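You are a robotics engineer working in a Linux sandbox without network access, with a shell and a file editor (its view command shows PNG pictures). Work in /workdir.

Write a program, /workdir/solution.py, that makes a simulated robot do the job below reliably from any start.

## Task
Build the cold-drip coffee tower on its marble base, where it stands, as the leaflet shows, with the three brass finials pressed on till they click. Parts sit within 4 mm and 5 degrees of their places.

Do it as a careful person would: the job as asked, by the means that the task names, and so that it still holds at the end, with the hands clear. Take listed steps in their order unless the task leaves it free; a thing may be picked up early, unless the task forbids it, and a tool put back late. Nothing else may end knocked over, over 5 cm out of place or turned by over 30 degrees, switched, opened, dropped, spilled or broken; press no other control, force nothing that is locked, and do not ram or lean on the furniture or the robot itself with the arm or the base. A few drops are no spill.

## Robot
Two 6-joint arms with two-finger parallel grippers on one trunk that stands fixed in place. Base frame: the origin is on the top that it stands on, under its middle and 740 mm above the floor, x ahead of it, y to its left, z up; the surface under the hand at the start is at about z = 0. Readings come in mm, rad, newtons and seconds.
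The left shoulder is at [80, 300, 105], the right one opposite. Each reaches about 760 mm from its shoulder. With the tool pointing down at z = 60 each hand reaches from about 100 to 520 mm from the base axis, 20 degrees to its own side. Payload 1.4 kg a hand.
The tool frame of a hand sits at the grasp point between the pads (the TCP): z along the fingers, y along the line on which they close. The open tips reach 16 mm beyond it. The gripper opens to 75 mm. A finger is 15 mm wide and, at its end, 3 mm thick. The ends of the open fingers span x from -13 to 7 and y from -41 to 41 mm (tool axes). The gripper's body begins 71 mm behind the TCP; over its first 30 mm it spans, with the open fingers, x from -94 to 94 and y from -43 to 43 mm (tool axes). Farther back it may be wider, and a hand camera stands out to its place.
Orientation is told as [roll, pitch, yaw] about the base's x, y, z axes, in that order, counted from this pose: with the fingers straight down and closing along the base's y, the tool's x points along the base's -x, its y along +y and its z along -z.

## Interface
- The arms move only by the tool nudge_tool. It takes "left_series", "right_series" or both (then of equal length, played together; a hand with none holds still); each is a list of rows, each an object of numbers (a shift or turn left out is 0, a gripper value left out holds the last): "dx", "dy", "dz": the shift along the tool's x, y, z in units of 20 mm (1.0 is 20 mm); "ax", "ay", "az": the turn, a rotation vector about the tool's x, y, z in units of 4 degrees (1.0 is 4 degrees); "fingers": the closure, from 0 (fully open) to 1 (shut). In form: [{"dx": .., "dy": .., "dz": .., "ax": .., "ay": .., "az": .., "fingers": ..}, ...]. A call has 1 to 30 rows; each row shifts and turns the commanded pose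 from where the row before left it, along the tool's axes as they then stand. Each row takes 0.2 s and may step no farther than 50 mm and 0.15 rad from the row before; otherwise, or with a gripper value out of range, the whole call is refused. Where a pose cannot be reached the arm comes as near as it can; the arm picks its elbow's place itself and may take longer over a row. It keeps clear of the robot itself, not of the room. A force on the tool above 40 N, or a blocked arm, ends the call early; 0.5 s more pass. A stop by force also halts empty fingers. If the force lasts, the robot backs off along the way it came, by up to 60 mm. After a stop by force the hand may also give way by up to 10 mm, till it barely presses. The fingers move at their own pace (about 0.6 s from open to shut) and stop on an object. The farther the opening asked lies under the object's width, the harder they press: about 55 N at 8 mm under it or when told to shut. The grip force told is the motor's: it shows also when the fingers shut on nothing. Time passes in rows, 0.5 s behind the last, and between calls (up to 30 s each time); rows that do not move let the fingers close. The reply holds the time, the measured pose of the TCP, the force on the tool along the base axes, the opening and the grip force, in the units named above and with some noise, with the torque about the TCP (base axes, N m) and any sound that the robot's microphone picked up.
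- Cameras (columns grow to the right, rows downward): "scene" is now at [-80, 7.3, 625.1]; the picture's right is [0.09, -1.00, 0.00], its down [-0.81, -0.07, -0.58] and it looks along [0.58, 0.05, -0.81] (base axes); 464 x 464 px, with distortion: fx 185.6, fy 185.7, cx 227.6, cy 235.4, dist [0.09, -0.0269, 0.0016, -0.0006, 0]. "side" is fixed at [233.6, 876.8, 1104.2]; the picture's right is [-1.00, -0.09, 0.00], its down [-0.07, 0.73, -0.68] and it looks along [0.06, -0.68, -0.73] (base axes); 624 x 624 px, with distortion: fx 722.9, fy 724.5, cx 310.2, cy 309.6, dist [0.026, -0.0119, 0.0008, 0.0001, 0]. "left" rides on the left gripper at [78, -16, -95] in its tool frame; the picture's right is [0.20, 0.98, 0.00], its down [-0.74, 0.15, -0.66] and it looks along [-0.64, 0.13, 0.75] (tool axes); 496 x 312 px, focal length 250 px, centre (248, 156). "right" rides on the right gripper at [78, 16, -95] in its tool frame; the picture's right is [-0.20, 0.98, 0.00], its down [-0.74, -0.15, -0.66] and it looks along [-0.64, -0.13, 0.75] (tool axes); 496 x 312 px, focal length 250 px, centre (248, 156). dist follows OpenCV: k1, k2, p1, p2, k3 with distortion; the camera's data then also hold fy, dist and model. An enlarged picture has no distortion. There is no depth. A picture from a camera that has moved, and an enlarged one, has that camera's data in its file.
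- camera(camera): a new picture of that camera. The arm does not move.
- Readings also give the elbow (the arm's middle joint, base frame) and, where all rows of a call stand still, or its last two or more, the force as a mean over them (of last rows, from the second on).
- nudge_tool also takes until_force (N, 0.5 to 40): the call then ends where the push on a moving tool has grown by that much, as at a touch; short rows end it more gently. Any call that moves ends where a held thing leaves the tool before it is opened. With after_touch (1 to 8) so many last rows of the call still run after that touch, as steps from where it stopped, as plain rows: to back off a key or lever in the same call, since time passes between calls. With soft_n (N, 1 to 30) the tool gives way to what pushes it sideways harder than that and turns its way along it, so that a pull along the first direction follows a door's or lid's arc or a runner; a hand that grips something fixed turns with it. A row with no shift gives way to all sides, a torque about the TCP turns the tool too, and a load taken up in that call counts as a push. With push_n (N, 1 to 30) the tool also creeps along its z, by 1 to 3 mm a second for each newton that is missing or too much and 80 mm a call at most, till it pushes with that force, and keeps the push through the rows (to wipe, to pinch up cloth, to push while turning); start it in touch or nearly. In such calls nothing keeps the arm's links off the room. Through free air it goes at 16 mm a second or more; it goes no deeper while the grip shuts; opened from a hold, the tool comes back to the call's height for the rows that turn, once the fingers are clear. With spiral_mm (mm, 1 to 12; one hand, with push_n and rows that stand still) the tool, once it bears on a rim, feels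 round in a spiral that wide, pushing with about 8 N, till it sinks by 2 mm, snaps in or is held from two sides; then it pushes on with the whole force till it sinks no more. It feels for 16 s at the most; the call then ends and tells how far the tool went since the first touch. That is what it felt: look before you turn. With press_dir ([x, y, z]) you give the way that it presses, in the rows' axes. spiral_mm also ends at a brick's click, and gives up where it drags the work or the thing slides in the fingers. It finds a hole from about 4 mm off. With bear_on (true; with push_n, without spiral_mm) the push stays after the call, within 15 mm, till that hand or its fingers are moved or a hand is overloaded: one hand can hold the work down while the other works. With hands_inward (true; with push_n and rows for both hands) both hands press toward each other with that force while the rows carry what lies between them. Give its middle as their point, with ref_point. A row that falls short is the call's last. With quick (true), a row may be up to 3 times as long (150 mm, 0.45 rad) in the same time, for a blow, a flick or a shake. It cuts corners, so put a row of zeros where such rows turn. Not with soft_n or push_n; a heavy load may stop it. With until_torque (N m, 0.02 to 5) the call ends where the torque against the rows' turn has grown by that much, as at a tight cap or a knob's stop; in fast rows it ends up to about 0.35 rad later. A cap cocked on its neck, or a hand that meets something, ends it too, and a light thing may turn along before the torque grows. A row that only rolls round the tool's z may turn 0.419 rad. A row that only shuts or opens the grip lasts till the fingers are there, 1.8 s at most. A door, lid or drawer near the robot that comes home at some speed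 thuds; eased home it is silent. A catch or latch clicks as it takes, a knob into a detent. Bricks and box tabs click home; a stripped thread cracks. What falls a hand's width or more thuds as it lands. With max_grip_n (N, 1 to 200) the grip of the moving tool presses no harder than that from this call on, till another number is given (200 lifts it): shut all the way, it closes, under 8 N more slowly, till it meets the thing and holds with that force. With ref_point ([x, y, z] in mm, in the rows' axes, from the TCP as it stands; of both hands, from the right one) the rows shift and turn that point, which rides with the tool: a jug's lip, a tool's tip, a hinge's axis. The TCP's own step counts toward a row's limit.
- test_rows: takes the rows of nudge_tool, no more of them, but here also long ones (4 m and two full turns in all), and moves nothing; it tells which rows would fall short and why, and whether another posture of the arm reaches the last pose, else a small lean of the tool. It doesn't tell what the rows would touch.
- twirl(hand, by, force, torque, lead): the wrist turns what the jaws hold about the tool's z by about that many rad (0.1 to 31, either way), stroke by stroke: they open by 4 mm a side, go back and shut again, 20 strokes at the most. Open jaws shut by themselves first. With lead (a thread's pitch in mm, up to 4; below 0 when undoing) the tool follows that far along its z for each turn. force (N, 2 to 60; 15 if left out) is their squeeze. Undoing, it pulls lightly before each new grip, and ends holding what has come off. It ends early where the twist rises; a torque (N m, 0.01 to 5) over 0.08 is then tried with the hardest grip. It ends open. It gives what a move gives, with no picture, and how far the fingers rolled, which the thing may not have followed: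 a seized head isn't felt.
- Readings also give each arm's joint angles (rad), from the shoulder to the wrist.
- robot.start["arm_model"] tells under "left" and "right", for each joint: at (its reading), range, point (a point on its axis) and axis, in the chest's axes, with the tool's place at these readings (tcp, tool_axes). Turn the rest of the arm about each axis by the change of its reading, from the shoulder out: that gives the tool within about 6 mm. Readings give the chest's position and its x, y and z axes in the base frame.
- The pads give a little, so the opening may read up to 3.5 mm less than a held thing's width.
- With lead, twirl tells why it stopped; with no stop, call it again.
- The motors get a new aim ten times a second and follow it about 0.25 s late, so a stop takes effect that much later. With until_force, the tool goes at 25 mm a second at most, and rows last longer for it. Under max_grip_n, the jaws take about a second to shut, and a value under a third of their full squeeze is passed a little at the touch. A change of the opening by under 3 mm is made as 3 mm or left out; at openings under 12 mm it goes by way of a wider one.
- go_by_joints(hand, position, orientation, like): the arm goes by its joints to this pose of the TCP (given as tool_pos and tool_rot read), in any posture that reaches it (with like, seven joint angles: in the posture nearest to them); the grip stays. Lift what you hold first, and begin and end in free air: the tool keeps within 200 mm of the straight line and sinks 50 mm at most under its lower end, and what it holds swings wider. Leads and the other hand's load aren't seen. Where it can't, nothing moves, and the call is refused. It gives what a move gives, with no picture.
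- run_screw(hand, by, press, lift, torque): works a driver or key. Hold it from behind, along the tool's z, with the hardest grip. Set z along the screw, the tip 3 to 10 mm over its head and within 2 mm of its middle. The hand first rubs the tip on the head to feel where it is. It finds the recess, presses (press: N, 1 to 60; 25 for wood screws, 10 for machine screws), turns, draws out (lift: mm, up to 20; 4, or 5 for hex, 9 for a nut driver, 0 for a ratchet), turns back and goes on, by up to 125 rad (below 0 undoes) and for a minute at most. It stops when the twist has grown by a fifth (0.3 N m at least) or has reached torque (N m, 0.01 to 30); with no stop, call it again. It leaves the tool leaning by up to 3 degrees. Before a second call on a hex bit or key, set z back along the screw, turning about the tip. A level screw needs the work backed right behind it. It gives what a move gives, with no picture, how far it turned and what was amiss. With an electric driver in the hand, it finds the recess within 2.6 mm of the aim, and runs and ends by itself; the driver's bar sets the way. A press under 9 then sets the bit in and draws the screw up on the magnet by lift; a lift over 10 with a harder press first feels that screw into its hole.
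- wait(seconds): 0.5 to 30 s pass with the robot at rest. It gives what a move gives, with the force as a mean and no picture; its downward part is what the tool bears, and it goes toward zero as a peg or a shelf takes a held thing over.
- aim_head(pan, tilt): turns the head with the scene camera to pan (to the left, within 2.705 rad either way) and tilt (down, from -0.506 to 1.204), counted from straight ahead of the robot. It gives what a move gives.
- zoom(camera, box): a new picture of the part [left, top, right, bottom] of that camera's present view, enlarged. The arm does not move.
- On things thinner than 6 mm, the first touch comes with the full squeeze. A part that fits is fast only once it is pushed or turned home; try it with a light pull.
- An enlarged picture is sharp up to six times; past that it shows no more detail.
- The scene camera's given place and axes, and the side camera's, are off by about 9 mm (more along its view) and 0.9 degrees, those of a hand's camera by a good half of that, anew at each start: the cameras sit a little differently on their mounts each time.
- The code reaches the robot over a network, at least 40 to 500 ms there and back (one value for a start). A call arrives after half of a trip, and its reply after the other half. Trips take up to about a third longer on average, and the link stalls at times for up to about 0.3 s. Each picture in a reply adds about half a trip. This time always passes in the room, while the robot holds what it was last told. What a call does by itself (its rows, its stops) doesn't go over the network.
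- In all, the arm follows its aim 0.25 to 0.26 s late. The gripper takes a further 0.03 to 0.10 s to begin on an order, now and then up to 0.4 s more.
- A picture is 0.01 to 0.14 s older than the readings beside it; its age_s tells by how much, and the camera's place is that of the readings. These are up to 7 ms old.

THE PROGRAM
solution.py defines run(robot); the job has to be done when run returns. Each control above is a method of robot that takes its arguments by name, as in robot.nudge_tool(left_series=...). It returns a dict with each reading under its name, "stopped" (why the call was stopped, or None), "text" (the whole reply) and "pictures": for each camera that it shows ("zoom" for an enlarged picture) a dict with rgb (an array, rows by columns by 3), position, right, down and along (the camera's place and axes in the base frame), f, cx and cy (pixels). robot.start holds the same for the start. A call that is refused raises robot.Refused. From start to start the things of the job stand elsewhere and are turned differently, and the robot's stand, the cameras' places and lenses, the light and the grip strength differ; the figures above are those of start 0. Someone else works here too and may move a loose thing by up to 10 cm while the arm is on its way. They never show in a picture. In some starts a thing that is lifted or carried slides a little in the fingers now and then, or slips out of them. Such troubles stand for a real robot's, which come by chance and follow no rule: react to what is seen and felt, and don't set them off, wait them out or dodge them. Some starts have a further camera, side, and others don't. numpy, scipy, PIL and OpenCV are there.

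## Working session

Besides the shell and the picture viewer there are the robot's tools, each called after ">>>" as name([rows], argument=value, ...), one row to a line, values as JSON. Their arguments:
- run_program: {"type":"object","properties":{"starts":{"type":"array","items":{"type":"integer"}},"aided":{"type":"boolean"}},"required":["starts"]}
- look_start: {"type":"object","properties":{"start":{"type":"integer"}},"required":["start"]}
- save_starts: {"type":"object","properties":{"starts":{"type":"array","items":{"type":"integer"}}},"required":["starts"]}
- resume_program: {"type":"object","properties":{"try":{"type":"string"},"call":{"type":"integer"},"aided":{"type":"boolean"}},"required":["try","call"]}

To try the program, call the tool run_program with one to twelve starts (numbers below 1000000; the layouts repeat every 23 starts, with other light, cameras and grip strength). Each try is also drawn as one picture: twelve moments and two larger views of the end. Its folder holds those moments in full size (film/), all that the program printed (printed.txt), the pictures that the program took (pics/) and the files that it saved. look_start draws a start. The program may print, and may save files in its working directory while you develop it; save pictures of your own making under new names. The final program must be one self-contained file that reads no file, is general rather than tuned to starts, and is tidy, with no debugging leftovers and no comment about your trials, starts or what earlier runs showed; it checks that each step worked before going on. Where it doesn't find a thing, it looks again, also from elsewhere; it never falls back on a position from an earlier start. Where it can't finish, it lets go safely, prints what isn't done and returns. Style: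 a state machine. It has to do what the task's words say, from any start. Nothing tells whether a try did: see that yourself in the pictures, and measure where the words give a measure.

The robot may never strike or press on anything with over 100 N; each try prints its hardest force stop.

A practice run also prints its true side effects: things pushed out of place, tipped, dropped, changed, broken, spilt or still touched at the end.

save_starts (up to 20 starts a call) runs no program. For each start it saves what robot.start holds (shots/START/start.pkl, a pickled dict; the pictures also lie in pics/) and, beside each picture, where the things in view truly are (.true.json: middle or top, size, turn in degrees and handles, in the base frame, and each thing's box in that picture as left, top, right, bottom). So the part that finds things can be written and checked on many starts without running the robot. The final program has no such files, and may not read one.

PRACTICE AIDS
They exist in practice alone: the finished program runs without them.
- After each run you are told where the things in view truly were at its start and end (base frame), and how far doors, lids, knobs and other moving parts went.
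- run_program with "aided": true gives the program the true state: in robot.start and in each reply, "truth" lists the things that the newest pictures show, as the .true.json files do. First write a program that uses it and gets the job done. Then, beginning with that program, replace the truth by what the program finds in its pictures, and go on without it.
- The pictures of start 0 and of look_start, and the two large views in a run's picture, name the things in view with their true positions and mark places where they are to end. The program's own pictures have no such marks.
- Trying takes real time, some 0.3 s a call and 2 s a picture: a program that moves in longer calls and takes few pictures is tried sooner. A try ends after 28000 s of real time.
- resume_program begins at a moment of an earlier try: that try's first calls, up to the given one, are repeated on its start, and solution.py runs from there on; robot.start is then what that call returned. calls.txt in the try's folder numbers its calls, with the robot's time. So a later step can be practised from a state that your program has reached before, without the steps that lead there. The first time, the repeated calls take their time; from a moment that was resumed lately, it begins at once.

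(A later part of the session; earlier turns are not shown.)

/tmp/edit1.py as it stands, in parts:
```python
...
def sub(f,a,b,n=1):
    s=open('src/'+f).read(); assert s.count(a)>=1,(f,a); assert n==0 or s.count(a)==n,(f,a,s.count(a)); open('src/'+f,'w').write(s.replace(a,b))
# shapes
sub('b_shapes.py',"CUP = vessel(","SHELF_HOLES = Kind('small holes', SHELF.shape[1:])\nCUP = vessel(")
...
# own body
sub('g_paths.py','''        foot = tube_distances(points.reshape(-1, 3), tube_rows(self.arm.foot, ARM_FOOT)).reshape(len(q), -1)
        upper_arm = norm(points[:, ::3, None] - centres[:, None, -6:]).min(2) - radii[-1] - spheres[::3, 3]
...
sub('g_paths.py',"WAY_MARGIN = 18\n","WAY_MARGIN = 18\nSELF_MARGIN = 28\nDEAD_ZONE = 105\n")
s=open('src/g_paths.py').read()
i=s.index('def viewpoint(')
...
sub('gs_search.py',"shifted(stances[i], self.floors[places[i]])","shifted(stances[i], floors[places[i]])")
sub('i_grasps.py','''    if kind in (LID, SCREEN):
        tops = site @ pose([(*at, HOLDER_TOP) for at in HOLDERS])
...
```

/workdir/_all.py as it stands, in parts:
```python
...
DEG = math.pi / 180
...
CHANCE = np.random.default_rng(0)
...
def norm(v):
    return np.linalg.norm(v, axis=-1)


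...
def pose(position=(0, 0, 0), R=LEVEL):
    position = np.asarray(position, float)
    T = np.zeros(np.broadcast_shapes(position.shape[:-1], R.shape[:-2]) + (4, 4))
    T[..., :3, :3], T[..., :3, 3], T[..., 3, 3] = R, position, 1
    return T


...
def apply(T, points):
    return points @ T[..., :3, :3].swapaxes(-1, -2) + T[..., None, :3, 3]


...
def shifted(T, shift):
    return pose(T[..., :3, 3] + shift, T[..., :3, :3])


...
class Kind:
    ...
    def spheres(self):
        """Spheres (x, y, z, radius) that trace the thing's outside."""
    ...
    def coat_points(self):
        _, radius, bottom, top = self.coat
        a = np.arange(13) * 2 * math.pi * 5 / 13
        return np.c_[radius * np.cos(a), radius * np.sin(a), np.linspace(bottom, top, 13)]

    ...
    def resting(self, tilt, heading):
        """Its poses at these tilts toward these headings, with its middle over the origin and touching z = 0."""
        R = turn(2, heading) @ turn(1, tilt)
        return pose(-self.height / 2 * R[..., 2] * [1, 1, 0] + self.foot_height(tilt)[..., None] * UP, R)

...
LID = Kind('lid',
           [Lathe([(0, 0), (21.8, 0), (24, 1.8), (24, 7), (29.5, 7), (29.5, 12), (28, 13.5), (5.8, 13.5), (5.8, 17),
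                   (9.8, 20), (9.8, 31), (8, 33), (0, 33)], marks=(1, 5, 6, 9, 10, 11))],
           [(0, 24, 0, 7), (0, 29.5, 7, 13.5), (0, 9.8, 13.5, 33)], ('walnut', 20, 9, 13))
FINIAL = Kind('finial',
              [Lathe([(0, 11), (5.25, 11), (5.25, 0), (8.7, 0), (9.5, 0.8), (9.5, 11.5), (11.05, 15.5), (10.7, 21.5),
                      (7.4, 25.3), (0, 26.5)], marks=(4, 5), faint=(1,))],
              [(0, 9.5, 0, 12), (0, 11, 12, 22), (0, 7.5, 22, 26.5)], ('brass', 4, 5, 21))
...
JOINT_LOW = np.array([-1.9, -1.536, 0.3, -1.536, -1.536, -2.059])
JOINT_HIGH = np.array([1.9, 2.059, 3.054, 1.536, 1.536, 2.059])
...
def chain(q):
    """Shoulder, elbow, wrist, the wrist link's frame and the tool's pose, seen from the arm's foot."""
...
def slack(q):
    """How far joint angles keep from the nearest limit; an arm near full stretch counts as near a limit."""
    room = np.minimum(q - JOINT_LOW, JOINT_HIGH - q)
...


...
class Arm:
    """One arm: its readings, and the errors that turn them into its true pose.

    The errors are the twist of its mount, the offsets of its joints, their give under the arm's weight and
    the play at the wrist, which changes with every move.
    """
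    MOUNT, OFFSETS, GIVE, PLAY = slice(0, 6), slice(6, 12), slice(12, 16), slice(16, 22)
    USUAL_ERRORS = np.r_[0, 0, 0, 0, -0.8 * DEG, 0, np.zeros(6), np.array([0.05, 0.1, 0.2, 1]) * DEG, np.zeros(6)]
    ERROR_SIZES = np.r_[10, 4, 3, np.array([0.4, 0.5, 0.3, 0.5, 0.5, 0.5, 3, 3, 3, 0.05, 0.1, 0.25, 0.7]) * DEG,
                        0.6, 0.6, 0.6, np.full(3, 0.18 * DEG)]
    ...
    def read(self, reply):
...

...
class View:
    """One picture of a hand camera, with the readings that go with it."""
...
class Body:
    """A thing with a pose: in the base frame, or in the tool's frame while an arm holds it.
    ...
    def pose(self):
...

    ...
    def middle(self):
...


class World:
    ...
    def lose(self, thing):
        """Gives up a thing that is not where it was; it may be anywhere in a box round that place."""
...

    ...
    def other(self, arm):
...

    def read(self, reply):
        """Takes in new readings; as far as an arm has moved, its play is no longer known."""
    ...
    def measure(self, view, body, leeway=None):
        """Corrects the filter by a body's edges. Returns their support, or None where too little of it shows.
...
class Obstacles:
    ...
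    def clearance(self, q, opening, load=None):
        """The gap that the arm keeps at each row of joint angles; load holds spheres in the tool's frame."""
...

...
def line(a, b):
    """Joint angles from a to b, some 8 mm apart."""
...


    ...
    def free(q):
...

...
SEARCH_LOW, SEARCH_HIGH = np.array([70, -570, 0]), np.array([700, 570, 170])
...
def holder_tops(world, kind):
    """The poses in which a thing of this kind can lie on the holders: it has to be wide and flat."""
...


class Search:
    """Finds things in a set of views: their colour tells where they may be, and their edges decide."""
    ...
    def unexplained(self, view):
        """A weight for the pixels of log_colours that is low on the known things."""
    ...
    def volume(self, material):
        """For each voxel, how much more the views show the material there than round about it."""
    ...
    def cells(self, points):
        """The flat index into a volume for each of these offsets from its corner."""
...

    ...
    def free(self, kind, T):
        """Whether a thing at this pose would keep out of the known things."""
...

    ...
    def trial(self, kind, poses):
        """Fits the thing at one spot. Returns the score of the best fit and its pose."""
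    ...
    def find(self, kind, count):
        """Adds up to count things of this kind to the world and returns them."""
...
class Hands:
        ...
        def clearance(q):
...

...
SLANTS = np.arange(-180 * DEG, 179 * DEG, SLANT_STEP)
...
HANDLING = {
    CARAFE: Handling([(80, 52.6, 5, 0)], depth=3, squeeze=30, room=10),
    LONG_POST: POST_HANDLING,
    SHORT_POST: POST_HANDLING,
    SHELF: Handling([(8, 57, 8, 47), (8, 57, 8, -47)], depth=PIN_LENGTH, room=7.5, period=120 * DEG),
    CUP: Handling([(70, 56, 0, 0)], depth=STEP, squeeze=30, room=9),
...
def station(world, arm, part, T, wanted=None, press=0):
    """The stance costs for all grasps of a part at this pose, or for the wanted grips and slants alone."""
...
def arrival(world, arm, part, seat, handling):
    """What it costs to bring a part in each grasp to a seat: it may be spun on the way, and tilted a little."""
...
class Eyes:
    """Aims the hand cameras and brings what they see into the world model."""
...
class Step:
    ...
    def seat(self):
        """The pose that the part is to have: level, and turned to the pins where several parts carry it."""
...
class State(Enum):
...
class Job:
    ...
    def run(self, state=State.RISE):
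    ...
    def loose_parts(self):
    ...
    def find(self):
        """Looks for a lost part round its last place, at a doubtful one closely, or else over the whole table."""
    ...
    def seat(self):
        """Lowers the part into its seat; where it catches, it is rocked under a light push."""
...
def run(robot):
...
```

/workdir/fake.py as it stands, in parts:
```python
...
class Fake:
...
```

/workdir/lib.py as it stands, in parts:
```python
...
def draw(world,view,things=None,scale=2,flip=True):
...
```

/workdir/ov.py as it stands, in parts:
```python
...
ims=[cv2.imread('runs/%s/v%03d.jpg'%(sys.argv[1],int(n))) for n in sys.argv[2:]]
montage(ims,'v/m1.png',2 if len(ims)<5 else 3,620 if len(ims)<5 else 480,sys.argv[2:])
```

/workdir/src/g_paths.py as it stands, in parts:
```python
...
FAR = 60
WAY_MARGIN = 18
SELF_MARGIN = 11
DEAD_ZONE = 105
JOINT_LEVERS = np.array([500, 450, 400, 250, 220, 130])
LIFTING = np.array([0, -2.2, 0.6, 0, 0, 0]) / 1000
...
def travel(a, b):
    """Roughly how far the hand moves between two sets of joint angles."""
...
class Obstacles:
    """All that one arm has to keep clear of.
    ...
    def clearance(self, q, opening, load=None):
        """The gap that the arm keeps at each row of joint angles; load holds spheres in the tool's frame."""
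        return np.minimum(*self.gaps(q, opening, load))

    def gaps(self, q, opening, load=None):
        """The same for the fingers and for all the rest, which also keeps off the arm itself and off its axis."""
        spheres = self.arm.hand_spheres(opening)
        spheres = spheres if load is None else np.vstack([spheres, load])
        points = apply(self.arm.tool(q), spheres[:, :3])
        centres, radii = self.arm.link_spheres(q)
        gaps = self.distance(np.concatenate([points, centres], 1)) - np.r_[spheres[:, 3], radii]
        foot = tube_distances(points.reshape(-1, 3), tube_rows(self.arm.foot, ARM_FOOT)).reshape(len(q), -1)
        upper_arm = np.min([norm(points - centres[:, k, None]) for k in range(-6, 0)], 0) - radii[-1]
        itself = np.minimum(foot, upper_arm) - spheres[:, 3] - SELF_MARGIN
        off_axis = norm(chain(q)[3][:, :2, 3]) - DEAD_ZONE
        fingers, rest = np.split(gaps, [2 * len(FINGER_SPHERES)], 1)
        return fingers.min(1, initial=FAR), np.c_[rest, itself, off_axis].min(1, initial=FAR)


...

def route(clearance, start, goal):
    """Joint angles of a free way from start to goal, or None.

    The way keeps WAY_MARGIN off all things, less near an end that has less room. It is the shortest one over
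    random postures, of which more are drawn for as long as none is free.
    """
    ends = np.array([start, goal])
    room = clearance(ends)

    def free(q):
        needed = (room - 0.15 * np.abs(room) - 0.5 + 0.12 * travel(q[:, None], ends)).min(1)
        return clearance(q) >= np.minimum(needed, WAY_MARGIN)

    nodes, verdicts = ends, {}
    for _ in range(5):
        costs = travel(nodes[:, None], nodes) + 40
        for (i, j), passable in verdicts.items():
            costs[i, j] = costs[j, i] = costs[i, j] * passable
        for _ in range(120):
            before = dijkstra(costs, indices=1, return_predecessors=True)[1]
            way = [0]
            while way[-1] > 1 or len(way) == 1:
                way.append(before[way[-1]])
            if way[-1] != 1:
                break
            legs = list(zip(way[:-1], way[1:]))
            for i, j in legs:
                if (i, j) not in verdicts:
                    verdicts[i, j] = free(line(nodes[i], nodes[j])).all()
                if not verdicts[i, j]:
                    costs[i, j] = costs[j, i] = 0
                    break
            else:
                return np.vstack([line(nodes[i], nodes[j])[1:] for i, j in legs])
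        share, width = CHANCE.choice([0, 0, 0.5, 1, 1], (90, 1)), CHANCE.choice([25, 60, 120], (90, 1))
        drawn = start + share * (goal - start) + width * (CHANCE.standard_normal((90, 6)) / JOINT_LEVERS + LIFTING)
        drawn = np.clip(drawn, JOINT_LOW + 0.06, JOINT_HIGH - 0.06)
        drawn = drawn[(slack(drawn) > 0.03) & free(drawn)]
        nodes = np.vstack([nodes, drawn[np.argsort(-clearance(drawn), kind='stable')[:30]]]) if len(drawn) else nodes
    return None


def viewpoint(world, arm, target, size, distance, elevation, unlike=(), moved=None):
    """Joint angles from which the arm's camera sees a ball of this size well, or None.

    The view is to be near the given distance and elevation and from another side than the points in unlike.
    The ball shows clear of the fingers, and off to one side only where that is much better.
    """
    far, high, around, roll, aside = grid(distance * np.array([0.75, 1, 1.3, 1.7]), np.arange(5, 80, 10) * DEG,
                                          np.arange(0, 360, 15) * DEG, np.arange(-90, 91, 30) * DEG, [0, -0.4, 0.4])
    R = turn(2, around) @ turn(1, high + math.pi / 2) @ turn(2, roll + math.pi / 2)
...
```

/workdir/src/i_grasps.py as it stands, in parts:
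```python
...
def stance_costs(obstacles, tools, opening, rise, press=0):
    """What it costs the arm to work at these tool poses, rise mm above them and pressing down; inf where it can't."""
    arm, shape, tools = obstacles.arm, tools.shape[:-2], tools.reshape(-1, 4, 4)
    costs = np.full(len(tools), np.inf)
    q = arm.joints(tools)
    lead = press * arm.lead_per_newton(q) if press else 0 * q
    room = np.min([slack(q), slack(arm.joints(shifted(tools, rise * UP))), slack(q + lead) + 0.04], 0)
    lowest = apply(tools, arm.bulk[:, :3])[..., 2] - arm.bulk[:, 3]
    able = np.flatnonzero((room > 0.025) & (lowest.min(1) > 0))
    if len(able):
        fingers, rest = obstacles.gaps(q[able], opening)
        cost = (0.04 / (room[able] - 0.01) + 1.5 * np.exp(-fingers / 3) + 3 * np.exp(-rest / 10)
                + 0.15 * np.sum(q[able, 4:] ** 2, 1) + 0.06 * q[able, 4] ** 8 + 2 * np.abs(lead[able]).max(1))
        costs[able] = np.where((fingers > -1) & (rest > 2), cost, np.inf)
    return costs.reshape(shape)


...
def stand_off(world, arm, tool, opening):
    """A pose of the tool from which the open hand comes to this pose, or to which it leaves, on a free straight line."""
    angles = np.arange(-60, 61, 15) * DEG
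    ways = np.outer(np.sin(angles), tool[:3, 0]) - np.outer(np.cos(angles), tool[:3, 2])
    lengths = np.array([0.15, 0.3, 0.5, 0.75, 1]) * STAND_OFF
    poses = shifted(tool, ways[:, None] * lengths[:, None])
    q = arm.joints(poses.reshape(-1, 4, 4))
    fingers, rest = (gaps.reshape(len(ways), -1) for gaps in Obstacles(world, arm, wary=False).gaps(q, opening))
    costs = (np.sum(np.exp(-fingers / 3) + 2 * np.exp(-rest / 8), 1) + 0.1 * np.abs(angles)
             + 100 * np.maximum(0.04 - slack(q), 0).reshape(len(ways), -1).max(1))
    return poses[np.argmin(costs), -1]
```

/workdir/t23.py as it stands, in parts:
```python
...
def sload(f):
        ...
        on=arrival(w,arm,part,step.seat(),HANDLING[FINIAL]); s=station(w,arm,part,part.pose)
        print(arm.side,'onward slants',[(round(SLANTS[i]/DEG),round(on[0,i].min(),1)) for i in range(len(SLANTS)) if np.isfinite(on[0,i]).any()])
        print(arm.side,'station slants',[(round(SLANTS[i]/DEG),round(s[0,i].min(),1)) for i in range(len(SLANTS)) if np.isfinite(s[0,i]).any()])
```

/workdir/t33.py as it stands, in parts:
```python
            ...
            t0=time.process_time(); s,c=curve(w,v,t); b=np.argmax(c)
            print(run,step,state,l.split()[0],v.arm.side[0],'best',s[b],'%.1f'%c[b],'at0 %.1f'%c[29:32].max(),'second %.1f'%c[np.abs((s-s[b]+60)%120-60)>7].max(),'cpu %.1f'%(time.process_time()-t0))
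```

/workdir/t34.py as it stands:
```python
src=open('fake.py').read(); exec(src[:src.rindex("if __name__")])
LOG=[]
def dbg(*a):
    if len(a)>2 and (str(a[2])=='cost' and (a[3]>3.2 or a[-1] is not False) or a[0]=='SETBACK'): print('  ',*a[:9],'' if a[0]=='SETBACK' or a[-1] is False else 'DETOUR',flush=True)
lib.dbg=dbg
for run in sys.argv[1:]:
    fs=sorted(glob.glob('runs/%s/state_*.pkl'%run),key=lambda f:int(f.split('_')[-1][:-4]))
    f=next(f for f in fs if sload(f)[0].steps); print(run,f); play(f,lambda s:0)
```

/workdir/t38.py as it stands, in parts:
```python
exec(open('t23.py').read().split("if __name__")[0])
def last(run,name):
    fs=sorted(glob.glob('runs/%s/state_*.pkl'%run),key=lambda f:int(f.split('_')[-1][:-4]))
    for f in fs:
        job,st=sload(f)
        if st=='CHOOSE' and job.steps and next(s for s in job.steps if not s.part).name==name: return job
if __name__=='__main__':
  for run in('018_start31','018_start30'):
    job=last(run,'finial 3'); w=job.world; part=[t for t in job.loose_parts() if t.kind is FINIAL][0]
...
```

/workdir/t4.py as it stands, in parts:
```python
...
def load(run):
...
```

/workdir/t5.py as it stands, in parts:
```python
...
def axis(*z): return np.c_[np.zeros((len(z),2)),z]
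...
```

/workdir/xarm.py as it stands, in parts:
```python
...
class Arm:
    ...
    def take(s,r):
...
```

```bash
cd /workdir && cat > t39.py <<'E'
src=open('fake.py').read(); exec(src[:src.rindex("if __name__")])
s=open('t38.py').read(); exec(s[s.index('def last'):s.rindex("if __name__")])
job=last('018_start31','finial 1'); job.robot=job.hands.robot=Fake(job,lambda s:0)
def dbg(*a):
    if len(a)>2 and (str(a[2])=='cost' or a[0]=='SETBACK'): print('  ',*a[:9],flush=True)
lib.dbg=dbg
MOST_SETBACKS=1
job.run(State.CHOOSE)
w=job.world
for t in w.things: print(t.kind.name,t.middle.round(),t.pose[:3,2])
part=[t for t in job.loose_parts() if t.kind is FINIAL][0]; step=[s for s in job.steps if not s.part][0]
for arm in w.arms:
    on=arrival(w,arm,part,step.seat(),HANDLING[FINIAL]); s=station(w,arm,part,part.pose)
    print(arm.side,'onward slants',[(round(SLANTS[i]/DEG),round(on[:,i].min(),1)) for i in range(len(SLANTS)) if np.isfinite(on[:,i]).any()])
    print(arm.side,'station slants',[(round(SLANTS[i]/DEG),round(s[:,i].min(),1)) for i in range(len(SLANTS)) if np.isfinite(s[:,i]).any()])
E
python t39.py | sed 's/np.float64//g' | cut -c1-400
```

```text
   finial 1 left cost 2.2 slant 75 from [183.  92.  13.] [ 0.68 -0.73  0.09]
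   finial 2 right cost 2.2 slant 60 from [ 228. -204.   13.] [-0.82  0.57  0.11]
   finial 3 right cost 2.1 slant 85 from [249.  73.  13.] [0.96 0.26 0.1 ]
   water tank right cost 1.0 slant 65 from [ 509. -206.   68.] [ 0.   -0.01  1.  ]
   lid right cost 3.3 slant 50 from [ 542. -299.   23.] [-0.  0.  1.]
The tower is built.
marble base [428. -45.  23.] [-0. -0.  1.]
mat [429. -46.  27.] [-0. -0.  1.]
shelf [429. -45. 153.] [ 0. -0.  1.]
shelf [431. -44. 268.] [ 0. -0.  1.]
water tank [431. -44. 295.] [0. 0. 1.]
brew cup [430. -46. 171.] [ 0.01 -0.    1.  ]
long post [397.   8.  98.] [0. 0. 1.]
long post [398. -99.  98.] [ 0.01 -0.    1.  ]
long post [491. -45.  98.] [0.01 0.   1.  ]
short post [399. -99. 221.] [ 0.01 -0.    1.  ]
short post [398.   8. 221.] [0.01 0.   1.  ]
short post [492. -44. 221.] [ 0.01 -0.    1.  ]
carafe [429. -47.  74.] [-0. -0.  1.]
lid [431. -44. 359.] [ 0. -0.  1.]
filter disc [430. -46. 185.] [-0.  0.  1.]
drip screen [430. -45. 222.] [0.01 0.   1.  ]
finial [493. -44. 286.] [0. 0. 1.]
finial [400. -99. 286.] [0. 0. 1.]
finial [399.   9. 286.] [0. 0. 1.]Traceback (most recent call last):
  File "/workdir/t39.py", line 11, in <module>
    part=[t for t in job.loose_parts() if t.kind is FINIAL][0]; step=[s for s in job.steps if not s.part][0]
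         ~~~~~~~~~~~~~~~~~~~~~~~~~~~~~~~~~~~~~~~~~~~~~~~~~~^^^
IndexError: list index out of range
```

```bash
cd /workdir && cat > t40.py <<'E'
src=open('fake.py').read(); exec(src[:src.rindex("if __name__")])
for run in ('31','30'):
    job,st=sload('runs/018_start%s/state_56.pkl'%run)
    for t in job.world.things:
        if t.kind is FINIAL: print(t.middle,t.pose[:3,2])
route0=route
def route(clearance,start,goal):
    r=route0(clearance,start,goal)
    if r is None:
        print('NOWAY',start,goal,clearance(np.array([start,goal])),'line',clearance(line(start,goal))[::3].round())
        print([ (a.side,a.q,a.held and a.held.kind.name) for a in JOB.world.arms], STATE[0]); raise KeyError
    return r
STATE=['']
def dbg_state(job,state): STATE[0]=state.name
for run,f in (('26',56),('36',56),('43',56),('44',109),('41',145)):
    JOB,st=sload('runs/018_start%s/state_%d.pkl'%(run,f)); JOB.robot=JOB.hands.robot=Fake(JOB,lambda s:0)
    JOB.steps=JOB.steps[:4]
    try: JOB.run(State.CHOOSE)
    except KeyError: pass
E
python t40.py | cut -c1-400
```

```text
[183.38  92.32  11.98] [ 0.67 -0.73  0.11]
[249.7   73.53  11.3 ] [0.97 0.23 0.1 ]
[ 226.22 -202.      7.09] [ 0.29 -0.17 -0.94]
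[227.2    0.79  14.06] [0.99 0.06 0.11]
[218.07 -74.8   11.72] [ 0.36 -0.92  0.13]
[209.32 184.94   7.03] [ 0.15 -0.1  -0.98]
The tower is built.
long post 1: the left arm has no free way
The tower is built.
long post 1: the left arm has no free way
The tower is built.
The tower is built.
The tower is built.
```

```bash
cd /workdir && sed -i "s/^STATE=\[''\]/lib.route=route; STATE=['']/; s/^for run,f in/lib.dbg_state=dbg_state\nfor run,f in/" t40.py && python t40.py | tail -n +7| cut -c1-400
```

```text
The tower is built.
NOWAY [-0.58  0.12  1.72  0.61  0.02 -0.09] [-0.47 -0.75  2.46  0.57 -0.09 -0.17] [13.54 11.21] line [14. 18. 23. 29. 36. 43. 50. 46. 42. 37. 33. 28. 25. 21. 13.  7. -1. -1.  3.  4.  8.]
[('left', array([-0.58,  0.12,  1.72,  0.61,  0.02, -0.09]), None), ('right', array([-0.  , -0.28,  1.51,  1.34, -0.  ,  0.  ]), None)] REACH
NOWAY [-0.71  0.29  1.54  0.53 -0.13 -0.09] [-0.59 -0.66  2.47  0.47 -0.05 -0.  ] [15.23 15.85] line [15. 19. 22. 25. 28. 31. 35. 40. 40. 42. 42. 37. 32. 26. 21. 17. 16. 15.  9.  6.  6.  4.  7. 10. 16.]
[('left', array([-0.71,  0.29,  1.54,  0.53, -0.13, -0.09]), None), ('right', array([-0.01, -0.28,  1.51,  1.34, -0.01,  0.  ]), None)] REACH
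The tower is built.
The tower is built.
```

```bash
cd /workdir && cat > /tmp/edit2.py <<'E'
exec(open('/tmp/edit1.py').read().split('# shapes')[0])
sub('g_paths.py','''        return np.minimum(*self.gaps(q, opening, load))

    def gaps(self, q, opening, load=None):
        """The same for the fingers and for all the rest, which also keeps off the arm itself and off its axis."""
''','''        return np.min(self.gaps(q, opening, load), 0)

    def gaps(self, q, opening, load=None, wariness=0):
        """The same for the fingers and for all the rest, which also keeps wariness more off the arm and its axis."""
''')
sub('g_paths.py','''        itself = np.minimum(foot, upper_arm) - spheres[:, 3] - SELF_MARGIN
        off_axis = norm(chain(q)[3][:, :2, 3]) - DEAD_ZONE
''','''        itself = np.c_[np.minimum(foot, upper_arm) - spheres[:, 3], norm(chain(q)[3][:, :2, 3]) - DEAD_ZONE]
''')
sub('g_paths.py',"np.c_[rest, itself, off_axis]","np.c_[rest, itself - wariness]")
sub('g_paths.py',"SELF_MARGIN = 11\nDEAD_ZONE = 105\n","SELF_MARGIN = 12\nDEAD_ZONE = 92\n")
sub('i_grasps.py',"obstacles.gaps(q[able], opening)","obstacles.gaps(q[able], opening, wariness=SELF_MARGIN)")
sub('i_grasps.py',"    fingers, rest = (gaps.reshape(len(ways), -1) for gaps in Obstacles(world, arm, wary=False).gaps(q, opening))\n",
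"    gaps = Obstacles(world, arm, wary=False).gaps(q, opening, wariness=SELF_MARGIN)\n    fingers, rest = np.reshape(gaps, (2, len(ways), -1))\n")
E
python /tmp/edit2.py && python - <<'E'
s=open('/workdir/t34.py').read()
s=s.replace("lib.dbg=dbg\n","""lib.dbg=dbg
route0=lib.route
def route(clearance,start,goal):
    r=route0(clearance,start,goal)
    if r is None: print('   NOWAY',start,goal,clearance(np.array([start,goal])),'line',clearance(line(start,goal))[::4].round())
    return r
lib.route=route
def inspect(self,thing):
    thing.sure=True
    if thing.kind is FINIAL and thing.middle[2]<10: thing.local=shifted(FINIAL.resting(np.array(83*DEG),np.array(2.5)),thing.middle*[1,1,0])
Eyes.inspect=inspect
""")
open('/workdir/t34.py','w').write(s)
E
(python t34.py 018_start{23,24,26,27,29,30} > /tmp/a.txt 2>&1 & python t34.py 018_start{31,36,38,41,43,44} > /tmp/b.txt 2>&1; wait); cat /tmp/a.txt /tmp/b.txt | grep -v "^The tower\|^calls" | cut -c1-250
```

```text
018_start23 runs/018_start23/state_56.pkl
   lid right cost 3.4 slant 35 from [ 637. -223.   13.] [-0.02  0.02  1.  ] DETOUR
018_start24 runs/018_start24/state_199.pkl
   lid right cost 3.7 slant 45 from [ 645. -366.   13.] [-0.02  0.02  1.  ] 
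018_start26 runs/018_start26/state_56.pkl
   lid right cost 3.7 slant 50 from [ 529. -239.   23.] [-0.02  0.01  1.  ] 
018_start27 runs/018_start27/state_107.pkl
   finial 3 left cost 5.4 slant -60 from [209. 274.  12.] [-0.96 -0.24  0.17] 
   lid left cost 3.7 slant 45 from [ 485. -140.   23.] [-0.03  0.    1.  ] 
018_start29 runs/018_start29/state_56.pkl
   water tank right cost 4.6 slant 105 from [ 476. -271.   35.] [-0.29 -0.96  0.02] 
018_start30 runs/018_start30/state_56.pkl
   NOWAY [-0.73  0.25  1.59  0.46 -0.14 -0.07] [-0.65 -0.72  2.48  0.46 -0.08 -0.01] [15.06 15.84] line [15. 20. 25. 28. 33. 41. 42. 45. 38. 32. 24. 19. 17. 10.  5.  4.  6. 10.]
long post 1: the left arm has no free way
   SETBACK long post 1 the left arm has no free way 
   finial 3 right cost 3.4 slant 90 from [209. 185.  11.] [-0.8   0.59  0.12] 
   lid right cost 3.7 slant 50 from [ 485. -255.   24.] [-0.01  0.01  1.  ] 
018_start31 runs/018_start31/state_56.pkl
   lid right cost 3.3 slant 45 from [ 541. -300.   22.] [-0.02 -0.    1.  ] 
018_start36 runs/018_start36/state_56.pkl
   finial 3 right cost 3.5 slant 105 from [213. 232.  12.] [-0.48  0.87  0.14] 
   lid right cost 3.2 slant 35 from [ 624. -203.   14.] [-0.03  0.02  1.  ] DETOUR
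018_start38 runs/018_start38/state_56.pkl
   finial 3 left cost 6.2 slant 145 from [266. 167.  14.] [-0.01 -0.01 -1.  ] DETOUR
   lid right cost 5.3 slant 50 from [ 550. -196.   22.] [-0.03  0.02  1.  ] 
018_start41 runs/018_start41/state_145.pkl
   lid right cost 3.2 slant 40 from [ 588. -154.   12.] [-0.01  0.03  1.  ] DETOUR
018_start43 runs/018_start43/state_56.pkl
   NOWAY [-0.71  0.29  1.54  0.53 -0.13 -0.09] [-0.59 -0.66  2.47  0.47 -0.05 -0.  ] [15.14 15.85] line [15. 20. 24. 28. 32. 39. 40. 42. 39. 32. 24. 18. 16. 13.  7.  6.  5.  8. 16.]
long post 1: the left arm has no free way
   SETBACK long post 1 the left arm has no free way 
018_start44 runs/018_start44/state_109.pkl
   NOWAY [1.15 0.06 2.   0.24 0.76 0.62] [ 0.   -0.29  1.52  1.33 -0.    0.  ] [15.07 60.  ] line [15. -1.  4. 14. 12. 14. 23. 32. 46. 60. 60. 60. 60. 60. 60. 46. 32. 23. 21. 28. 38. 49. 60.]
long post 2: the right arm has no free way
   SETBACK long post 2 the right arm has no free way 
```

```bash
cd /workdir && cat > /tmp/edit3.py <<'E'
exec(open('/tmp/edit1.py').read().split('# shapes')[0])
s=open('src/g_paths.py').read()
i=s.index('def route('); j=s.index('def viewpoint(')
s=s[:i]+'''def route(clearance, start, goal):
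    """Joint angles of a free way from start to goal, or None.

    The way keeps a margin off all things, less near an end that has less room. It is the shortest one over
    random postures; for as long as none is free, more are drawn and the margin shrinks.
    """
    ends = np.array([start, goal])
    room = clearance(ends)

    def margins(q):
        gaps = clearance(q)
        return np.where(gaps >= (room - 0.15 * np.abs(room) - 0.5 + 0.12 * travel(q[:, None], ends)).min(1), FAR, gaps)

    nodes, kept = ends, {}
    for margin in WAY_MARGINS:
        costs = travel(nodes[:, None], nodes) + 40
        for (i, j), gap in kept.items():
            costs[i, j] = costs[j, i] = costs[i, j] * (gap >= margin)
        for _ in range(120):
            before = dijkstra(costs, indices=1, return_predecessors=True)[1]
            way = [0]
            while way[-1] > 1 or len(way) == 1:
                way.append(before[way[-1]])
            if way[-1] != 1:
                break
            legs = list(zip(way[:-1], way[1:]))
            for i, j in legs:
                if (i, j) not in kept:
                    kept[i, j] = margins(line(nodes[i], nodes[j])).min()
                if kept[i, j] < margin:
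                    costs[i, j] = costs[j, i] = 0
                    break
            else:
                return np.vstack([line(nodes[i], nodes[j])[1:] for i, j in legs])
        share, width = CHANCE.choice([0, 0, 0.5, 1, 1], (90, 1)), CHANCE.choice([25, 60, 120], (90, 1))
        drawn = start + share * (goal - start) + width * (CHANCE.standard_normal((90, 6)) / JOINT_LEVERS + LIFTING)
        drawn = np.clip(drawn, JOINT_LOW + 0.06, JOINT_HIGH - 0.06)
        drawn = drawn[(slack(drawn) > 0.03) & (margins(drawn) >= margin)]
        nodes = np.vstack([nodes, CHANCE.permutation(drawn)[:30]])
    return None


'''+s[j:]
s=s.replace("WAY_MARGIN = 18\n","WAY_MARGINS = (18, 18, 18, 18, 15, 13, 11, 9)\n")
open('src/g_paths.py','w').write(s)
E
python /tmp/edit3.py && cat > t41.py <<'E'
src=open('fake.py').read(); exec(src[:src.rindex("if __name__")])
route0=lib.route; R=[]
def route(clearance,start,goal):
    t=time.process_time(); r=route0(clearance,start,goal); t=time.process_time()-t
    if t>1 or r is None: print('   ',r is not None and (round(clearance(r).min(),1),len(r)),clearance(np.array([start,goal])),'cpu %.1f'%t)
    return r
lib.route=route
for run,f in (('30',56),('36',56),('43',56),('44',109),('41',145),('26',56)):
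    JOB,st=sload('runs/018_start%s/state_%d.pkl'%(run,f)); JOB.robot=JOB.hands.robot=Fake(JOB,lambda s:0)
    JOB.steps=JOB.steps[:4]; JOB.run(State.CHOOSE)
E
python t41.py
```

```text
    (np.float64(15.1), 109) [15.15 15.84] cpu 2.0
    (np.float64(14.0), 93) [28.11 13.96] cpu 1.1
The tower is built.
    (np.float64(14.0), 83) [28.39 13.95] cpu 1.2
The tower is built.
    (np.float64(18.4), 108) [40.97 32.76] cpu 1.1
    (np.float64(19.9), 113) [34.01 60.  ] cpu 1.1
    (np.float64(16.5), 99) [14.04 18.49] cpu 1.3
The tower is built.
The tower is built.
The tower is built.
    (np.float64(20.4), 116) [36.3  37.51] cpu 1.2
    (np.float64(10.4), 76) [ 7.29 15.85] cpu 3.0
The tower is built.
```

```bash
cd /workdir && for s in 23 36 41; do n=$(grep -n "^lid right" runs/018_start$s/log.txt | head -1 | cut -d: -f1); sed -n "$((n+28)),$((n+39))p" runs/018_start$s/log.txt | grep "CHOOSE\|set_"; done; sed -n 1,25p t20.py
```

```text
[CHOOSE] t=1793 cpu=294 call=905
   set_910 1
[CHOOSE] t=1579 cpu=286 call=878
   set_883 1
[CHOOSE] t=2117 cpu=401 call=1229
   set_1234 1
# offline survey from recorded views
from t4 import *
class H: pass
def report(w,s):
    tr=truth(s); O=np.array([t for t in tr if t['name']=='short post'][0]['centre'][:2])+[52,142]
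    tt=[(NAMES[t['name']],w.base.pose[:3,3]+np.array(t['centre'])-np.r_[O+[70,0],8],t['tilt']) for t in tr]; out=[]
    for t in w.things[2:]:
        d,tl=min([(norm(c-t.middle),tl) for k,c,tl in tt if k is t.kind]+[(999,0)]); tilt=angle_between(t.pose[:3,2],UP)/DEG
        if d>4 or abs(tilt-tl)>5 or not t.sure and t.kind is not FINIAL: out.append('%s%s(%.0f,%d/%d)'%(t.kind.name,'' if t.sure else '?',d,tilt,tl))
    return (w.base.pose[:2,3]-O-[70,0]).round(1),out
if __name__=='__main__':
  for run in [RUNS[int(i)] for i in sys.argv[1:]]:
    s=int(run.split('start')[1]); w,views=load(run); t0=time.time(); h=H(); h.world=w; e=Eyes(h)
    views=[views[i] for i in [0,1,2,3,4,5,6,7,9,10,11,12,13,14,15,16]]
    VERBOSE[0]=True; e.calibrate(views); e.find_base(views); VERBOSE[0]=bool(os.environ.get("V")); t1=time.time(); e.search(views)
    print(s,'%.0f+%.0fs'%(t1-t0,time.time()-t1),*report(w,s),'missing',{k.name:n for k,n in e.missing().items()},flush=True)
```

```bash
cd /workdir && cat > t42.py <<'E'
exec(open('t23.py').read().split("if __name__")[0])
VERBOSE[0]=True
def sviews(w,f):
    out=[]
    for d in pickle.load(open(f,'rb')):
        w.read(d['readings']); arm=[a for a in w.arms if a.side==d['side']][0]
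        v=View(arm,w.other(arm),d['readings'],dict(d['pic'],rgb=cv2.imdecode(d['png'],1))); v.pose=d['pose']; out.append(v)
    return out
if __name__=='__main__':
  for s,c,n in((23,905,910),(36,878,883),(41,1229,1234)):
    job,st=sload('runs/018_start%d/state_%d.pkl'%(s,c)); w=job.world
    lid=[t for t in w.things if t.kind is LID][0]; print(s,lid.middle)
    v=sviews(w,'runs/018_start%d/set_%d.pkl'%(s,n)); w.lose(lid)
    for t in Search(w,v).find(LID,1): print(w.measure(v[0],t),t.middle,t.pose[:3,2])
E
python t42.py; python t20.py 0 1 | tail -8
```

```text
23 [ 511.   -111.5    61.42]
   trial lid [7, 6, 5, 5, 5, 0] colour 0.50 (array([ 560., -118.,   28.]), array([-0.67,  0.03, -0.74]))
   trial lid [7, 5, 5, 4, 4, 0] colour 0.48 (array([ 572., -118.,   18.]), array([-0.67,  0.  , -0.74]))
   trial lid [9, 7, 4, 0] colour 0.46 (array([557., -99.,  17.]), array([-0.6 , -0.31, -0.74]))
   trial lid [11, 5, 0] colour 0.40 (array([ 548., -105.,   20.]), array([-0.37, -0.37, -0.85]))
36 [ 503.74 -101.94   61.46]
   trial lid [4, 3, 3, 3, 3, 0] colour 0.51 (array([550., -82.,  19.]), array([-0.51, -0.38, -0.77]))
   trial lid [17, 17, 14, 5, 0] colour 0.46 (array([ 550., -112.,   11.]), array([-0.24,  0.53, -0.81]))
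   trial lid [5, 5, 4, 0] colour 0.42 (array([ 539., -128.,   25.]), array([-0.55,  0.21, -0.81]))
   trial lid [8, 6, 6, 5, 4, 0] colour 0.39 (array([ 538., -100.,   26.]), array([-0.84,  0.01, -0.54]))
0.5072625669996852 [ 550.43 -112.11   11.22] [-0.24  0.53 -0.81]
41 [463.09 -62.03  61.36]
   trial lid [12, 7, 5, 5, 4, 0] colour 0.50 (array([500., -71.,  20.]), array([-0.35,  0.41, -0.84]))
   trial lid [10, 9, 8, 5, 4, 0] colour 0.50 (array([527., -69.,  22.]), array([-0.59, -0.37, -0.72]))
   trial lid [12, 9, 5, 0] colour 0.49 (array([498., -53.,  20.]), array([-0.2 , -0.53, -0.83]))
   trial lid [10, 9, 4, 0] colour 0.38 (array([505., -33.,  22.]), array([-0.59, -0.36, -0.72]))
0.4183380340302398 [500.39 -70.93  19.85] [-0.35  0.41 -0.84]
   base? [388.  96.   8.] [np.float64(0.79), np.float64(0.83), np.float64(0.75), np.float64(0.83), np.float64(0.78)]
   base [386.18 105.57   7.85] spin 0 [30.61 33.45]
4 10+50s [6.7 4.5] ['shelf?(2,0/0)', 'drip screen?(4,3/0)', 'finial?(220,82/84)'] missing {'filter disc': 1}
   base? [418.  48.   8.] [np.float64(0.78), np.float64(0.78), np.float64(0.85), np.float64(0.8), np.float64(0.75)]
   base [434.98  50.87   7.77] spin 0 [28.14 31.28]
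0 10+47s [4.9 0.1] ['lid(5,1/0)', 'filter disc(4,0/0)', 'drip screen?(4,4/0)', 'finial?(278,81/84)'] missing {}
```

```bash
cd /workdir && cat > t43.py <<'E'
s=open('t42.py').read(); exec(s[:s.rindex("if __name__")])
job,st=sload('runs/018_start23/state_905.pkl'); w=job.world
lid=[t for t in w.things if t.kind is LID][0]
v=sviews(w,'runs/018_start23/set_910.pkl'); w.lose(lid); S=Search(w,v)
tops=holder_tops(w,LID); print([t[:3,3] for t in tops]); vol=S.volume('walnut')
pts=apply(tops[1],LID.coat_points()); print(vol.take(S.cells(pts-SEARCH_LOW)), S.free(LID,tops[1]))
print(S.trial(LID,[tops[1]]),S.results)
cv2.imwrite('v/m1.png',np.hstack([draw(w,v[0],[Body(LID,tops[1],None)],1,False),cv2.resize(np.uint8(255*S.unexplained(v[0])),None,fx=2,fy=2)[...,None].repeat(3,2)]))
E
python t43.py; grep -h "survey\|filter" runs/018_start27/log.txt | head -8 | cut -c1-150
```

```text
[array([513.56, 303.59,  44.93]), array([ 511.03, -111.4 ,   44.92])]
[0.53 0.03 0.03 0.03 0.03 0.03 0.03 0.03 0.03 0.03 0.03 0.16 0.03] True
(np.float64(31.816053511705686), array([[   1.  ,    0.01,   -0.01,  511.03],
       [  -0.01,    1.  ,   -0.02, -111.96],
       [   0.01,    0.02,    1.  ,   44.43],
       [   0.  ,    0.  ,    0.  ,    1.  ]])) [32, 0]
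   trial filter disc [21, 21, 21, 21, 21, 0] colour 0.55 (array([482., 463.,  33.]), array([ 0.01, -0.  ,  1.  ]))
   v004 l lock 0.8 shelf:0.82 long:0.79 long:0.85 brew:0.71 long:0.85 filter:0.88
   v005 l lock 0.8 shelf:0.85 brew:0.80 filter:0.87 long:0.88 long:0.88
   v006 l lock 0.83 shelf:0.81 long:0.87 long:0.85 long:0.88 filter:0.87 brew:0.81
   v007 l lock 0.77 shelf:0.70 short:0.85 short:0.87 long:0.75 filter:0.71 long:0.85 short:0.87 long:0.83 finial:0.79 lid:0.75 shelf:0.80 finial:0.68 
   v015 r lock 0.81 shelf:0.78 short:0.86 long:0.85 long:0.82 long:0.79 short:0.84 short:0.85 finial:0.79 brew:0.83 shelf:0.84 filter:0.82 finial:0.86
   v066 l lock 0.8 long:0.86 shelf:0.87 brew:0.86 filter:0.79 long:0.89
   v077 l lock 0.83 long:0.89 carafe:0.72 mat:0.84 filter:0.82 shelf:0.86 brew:0.84 marble:0.88
```

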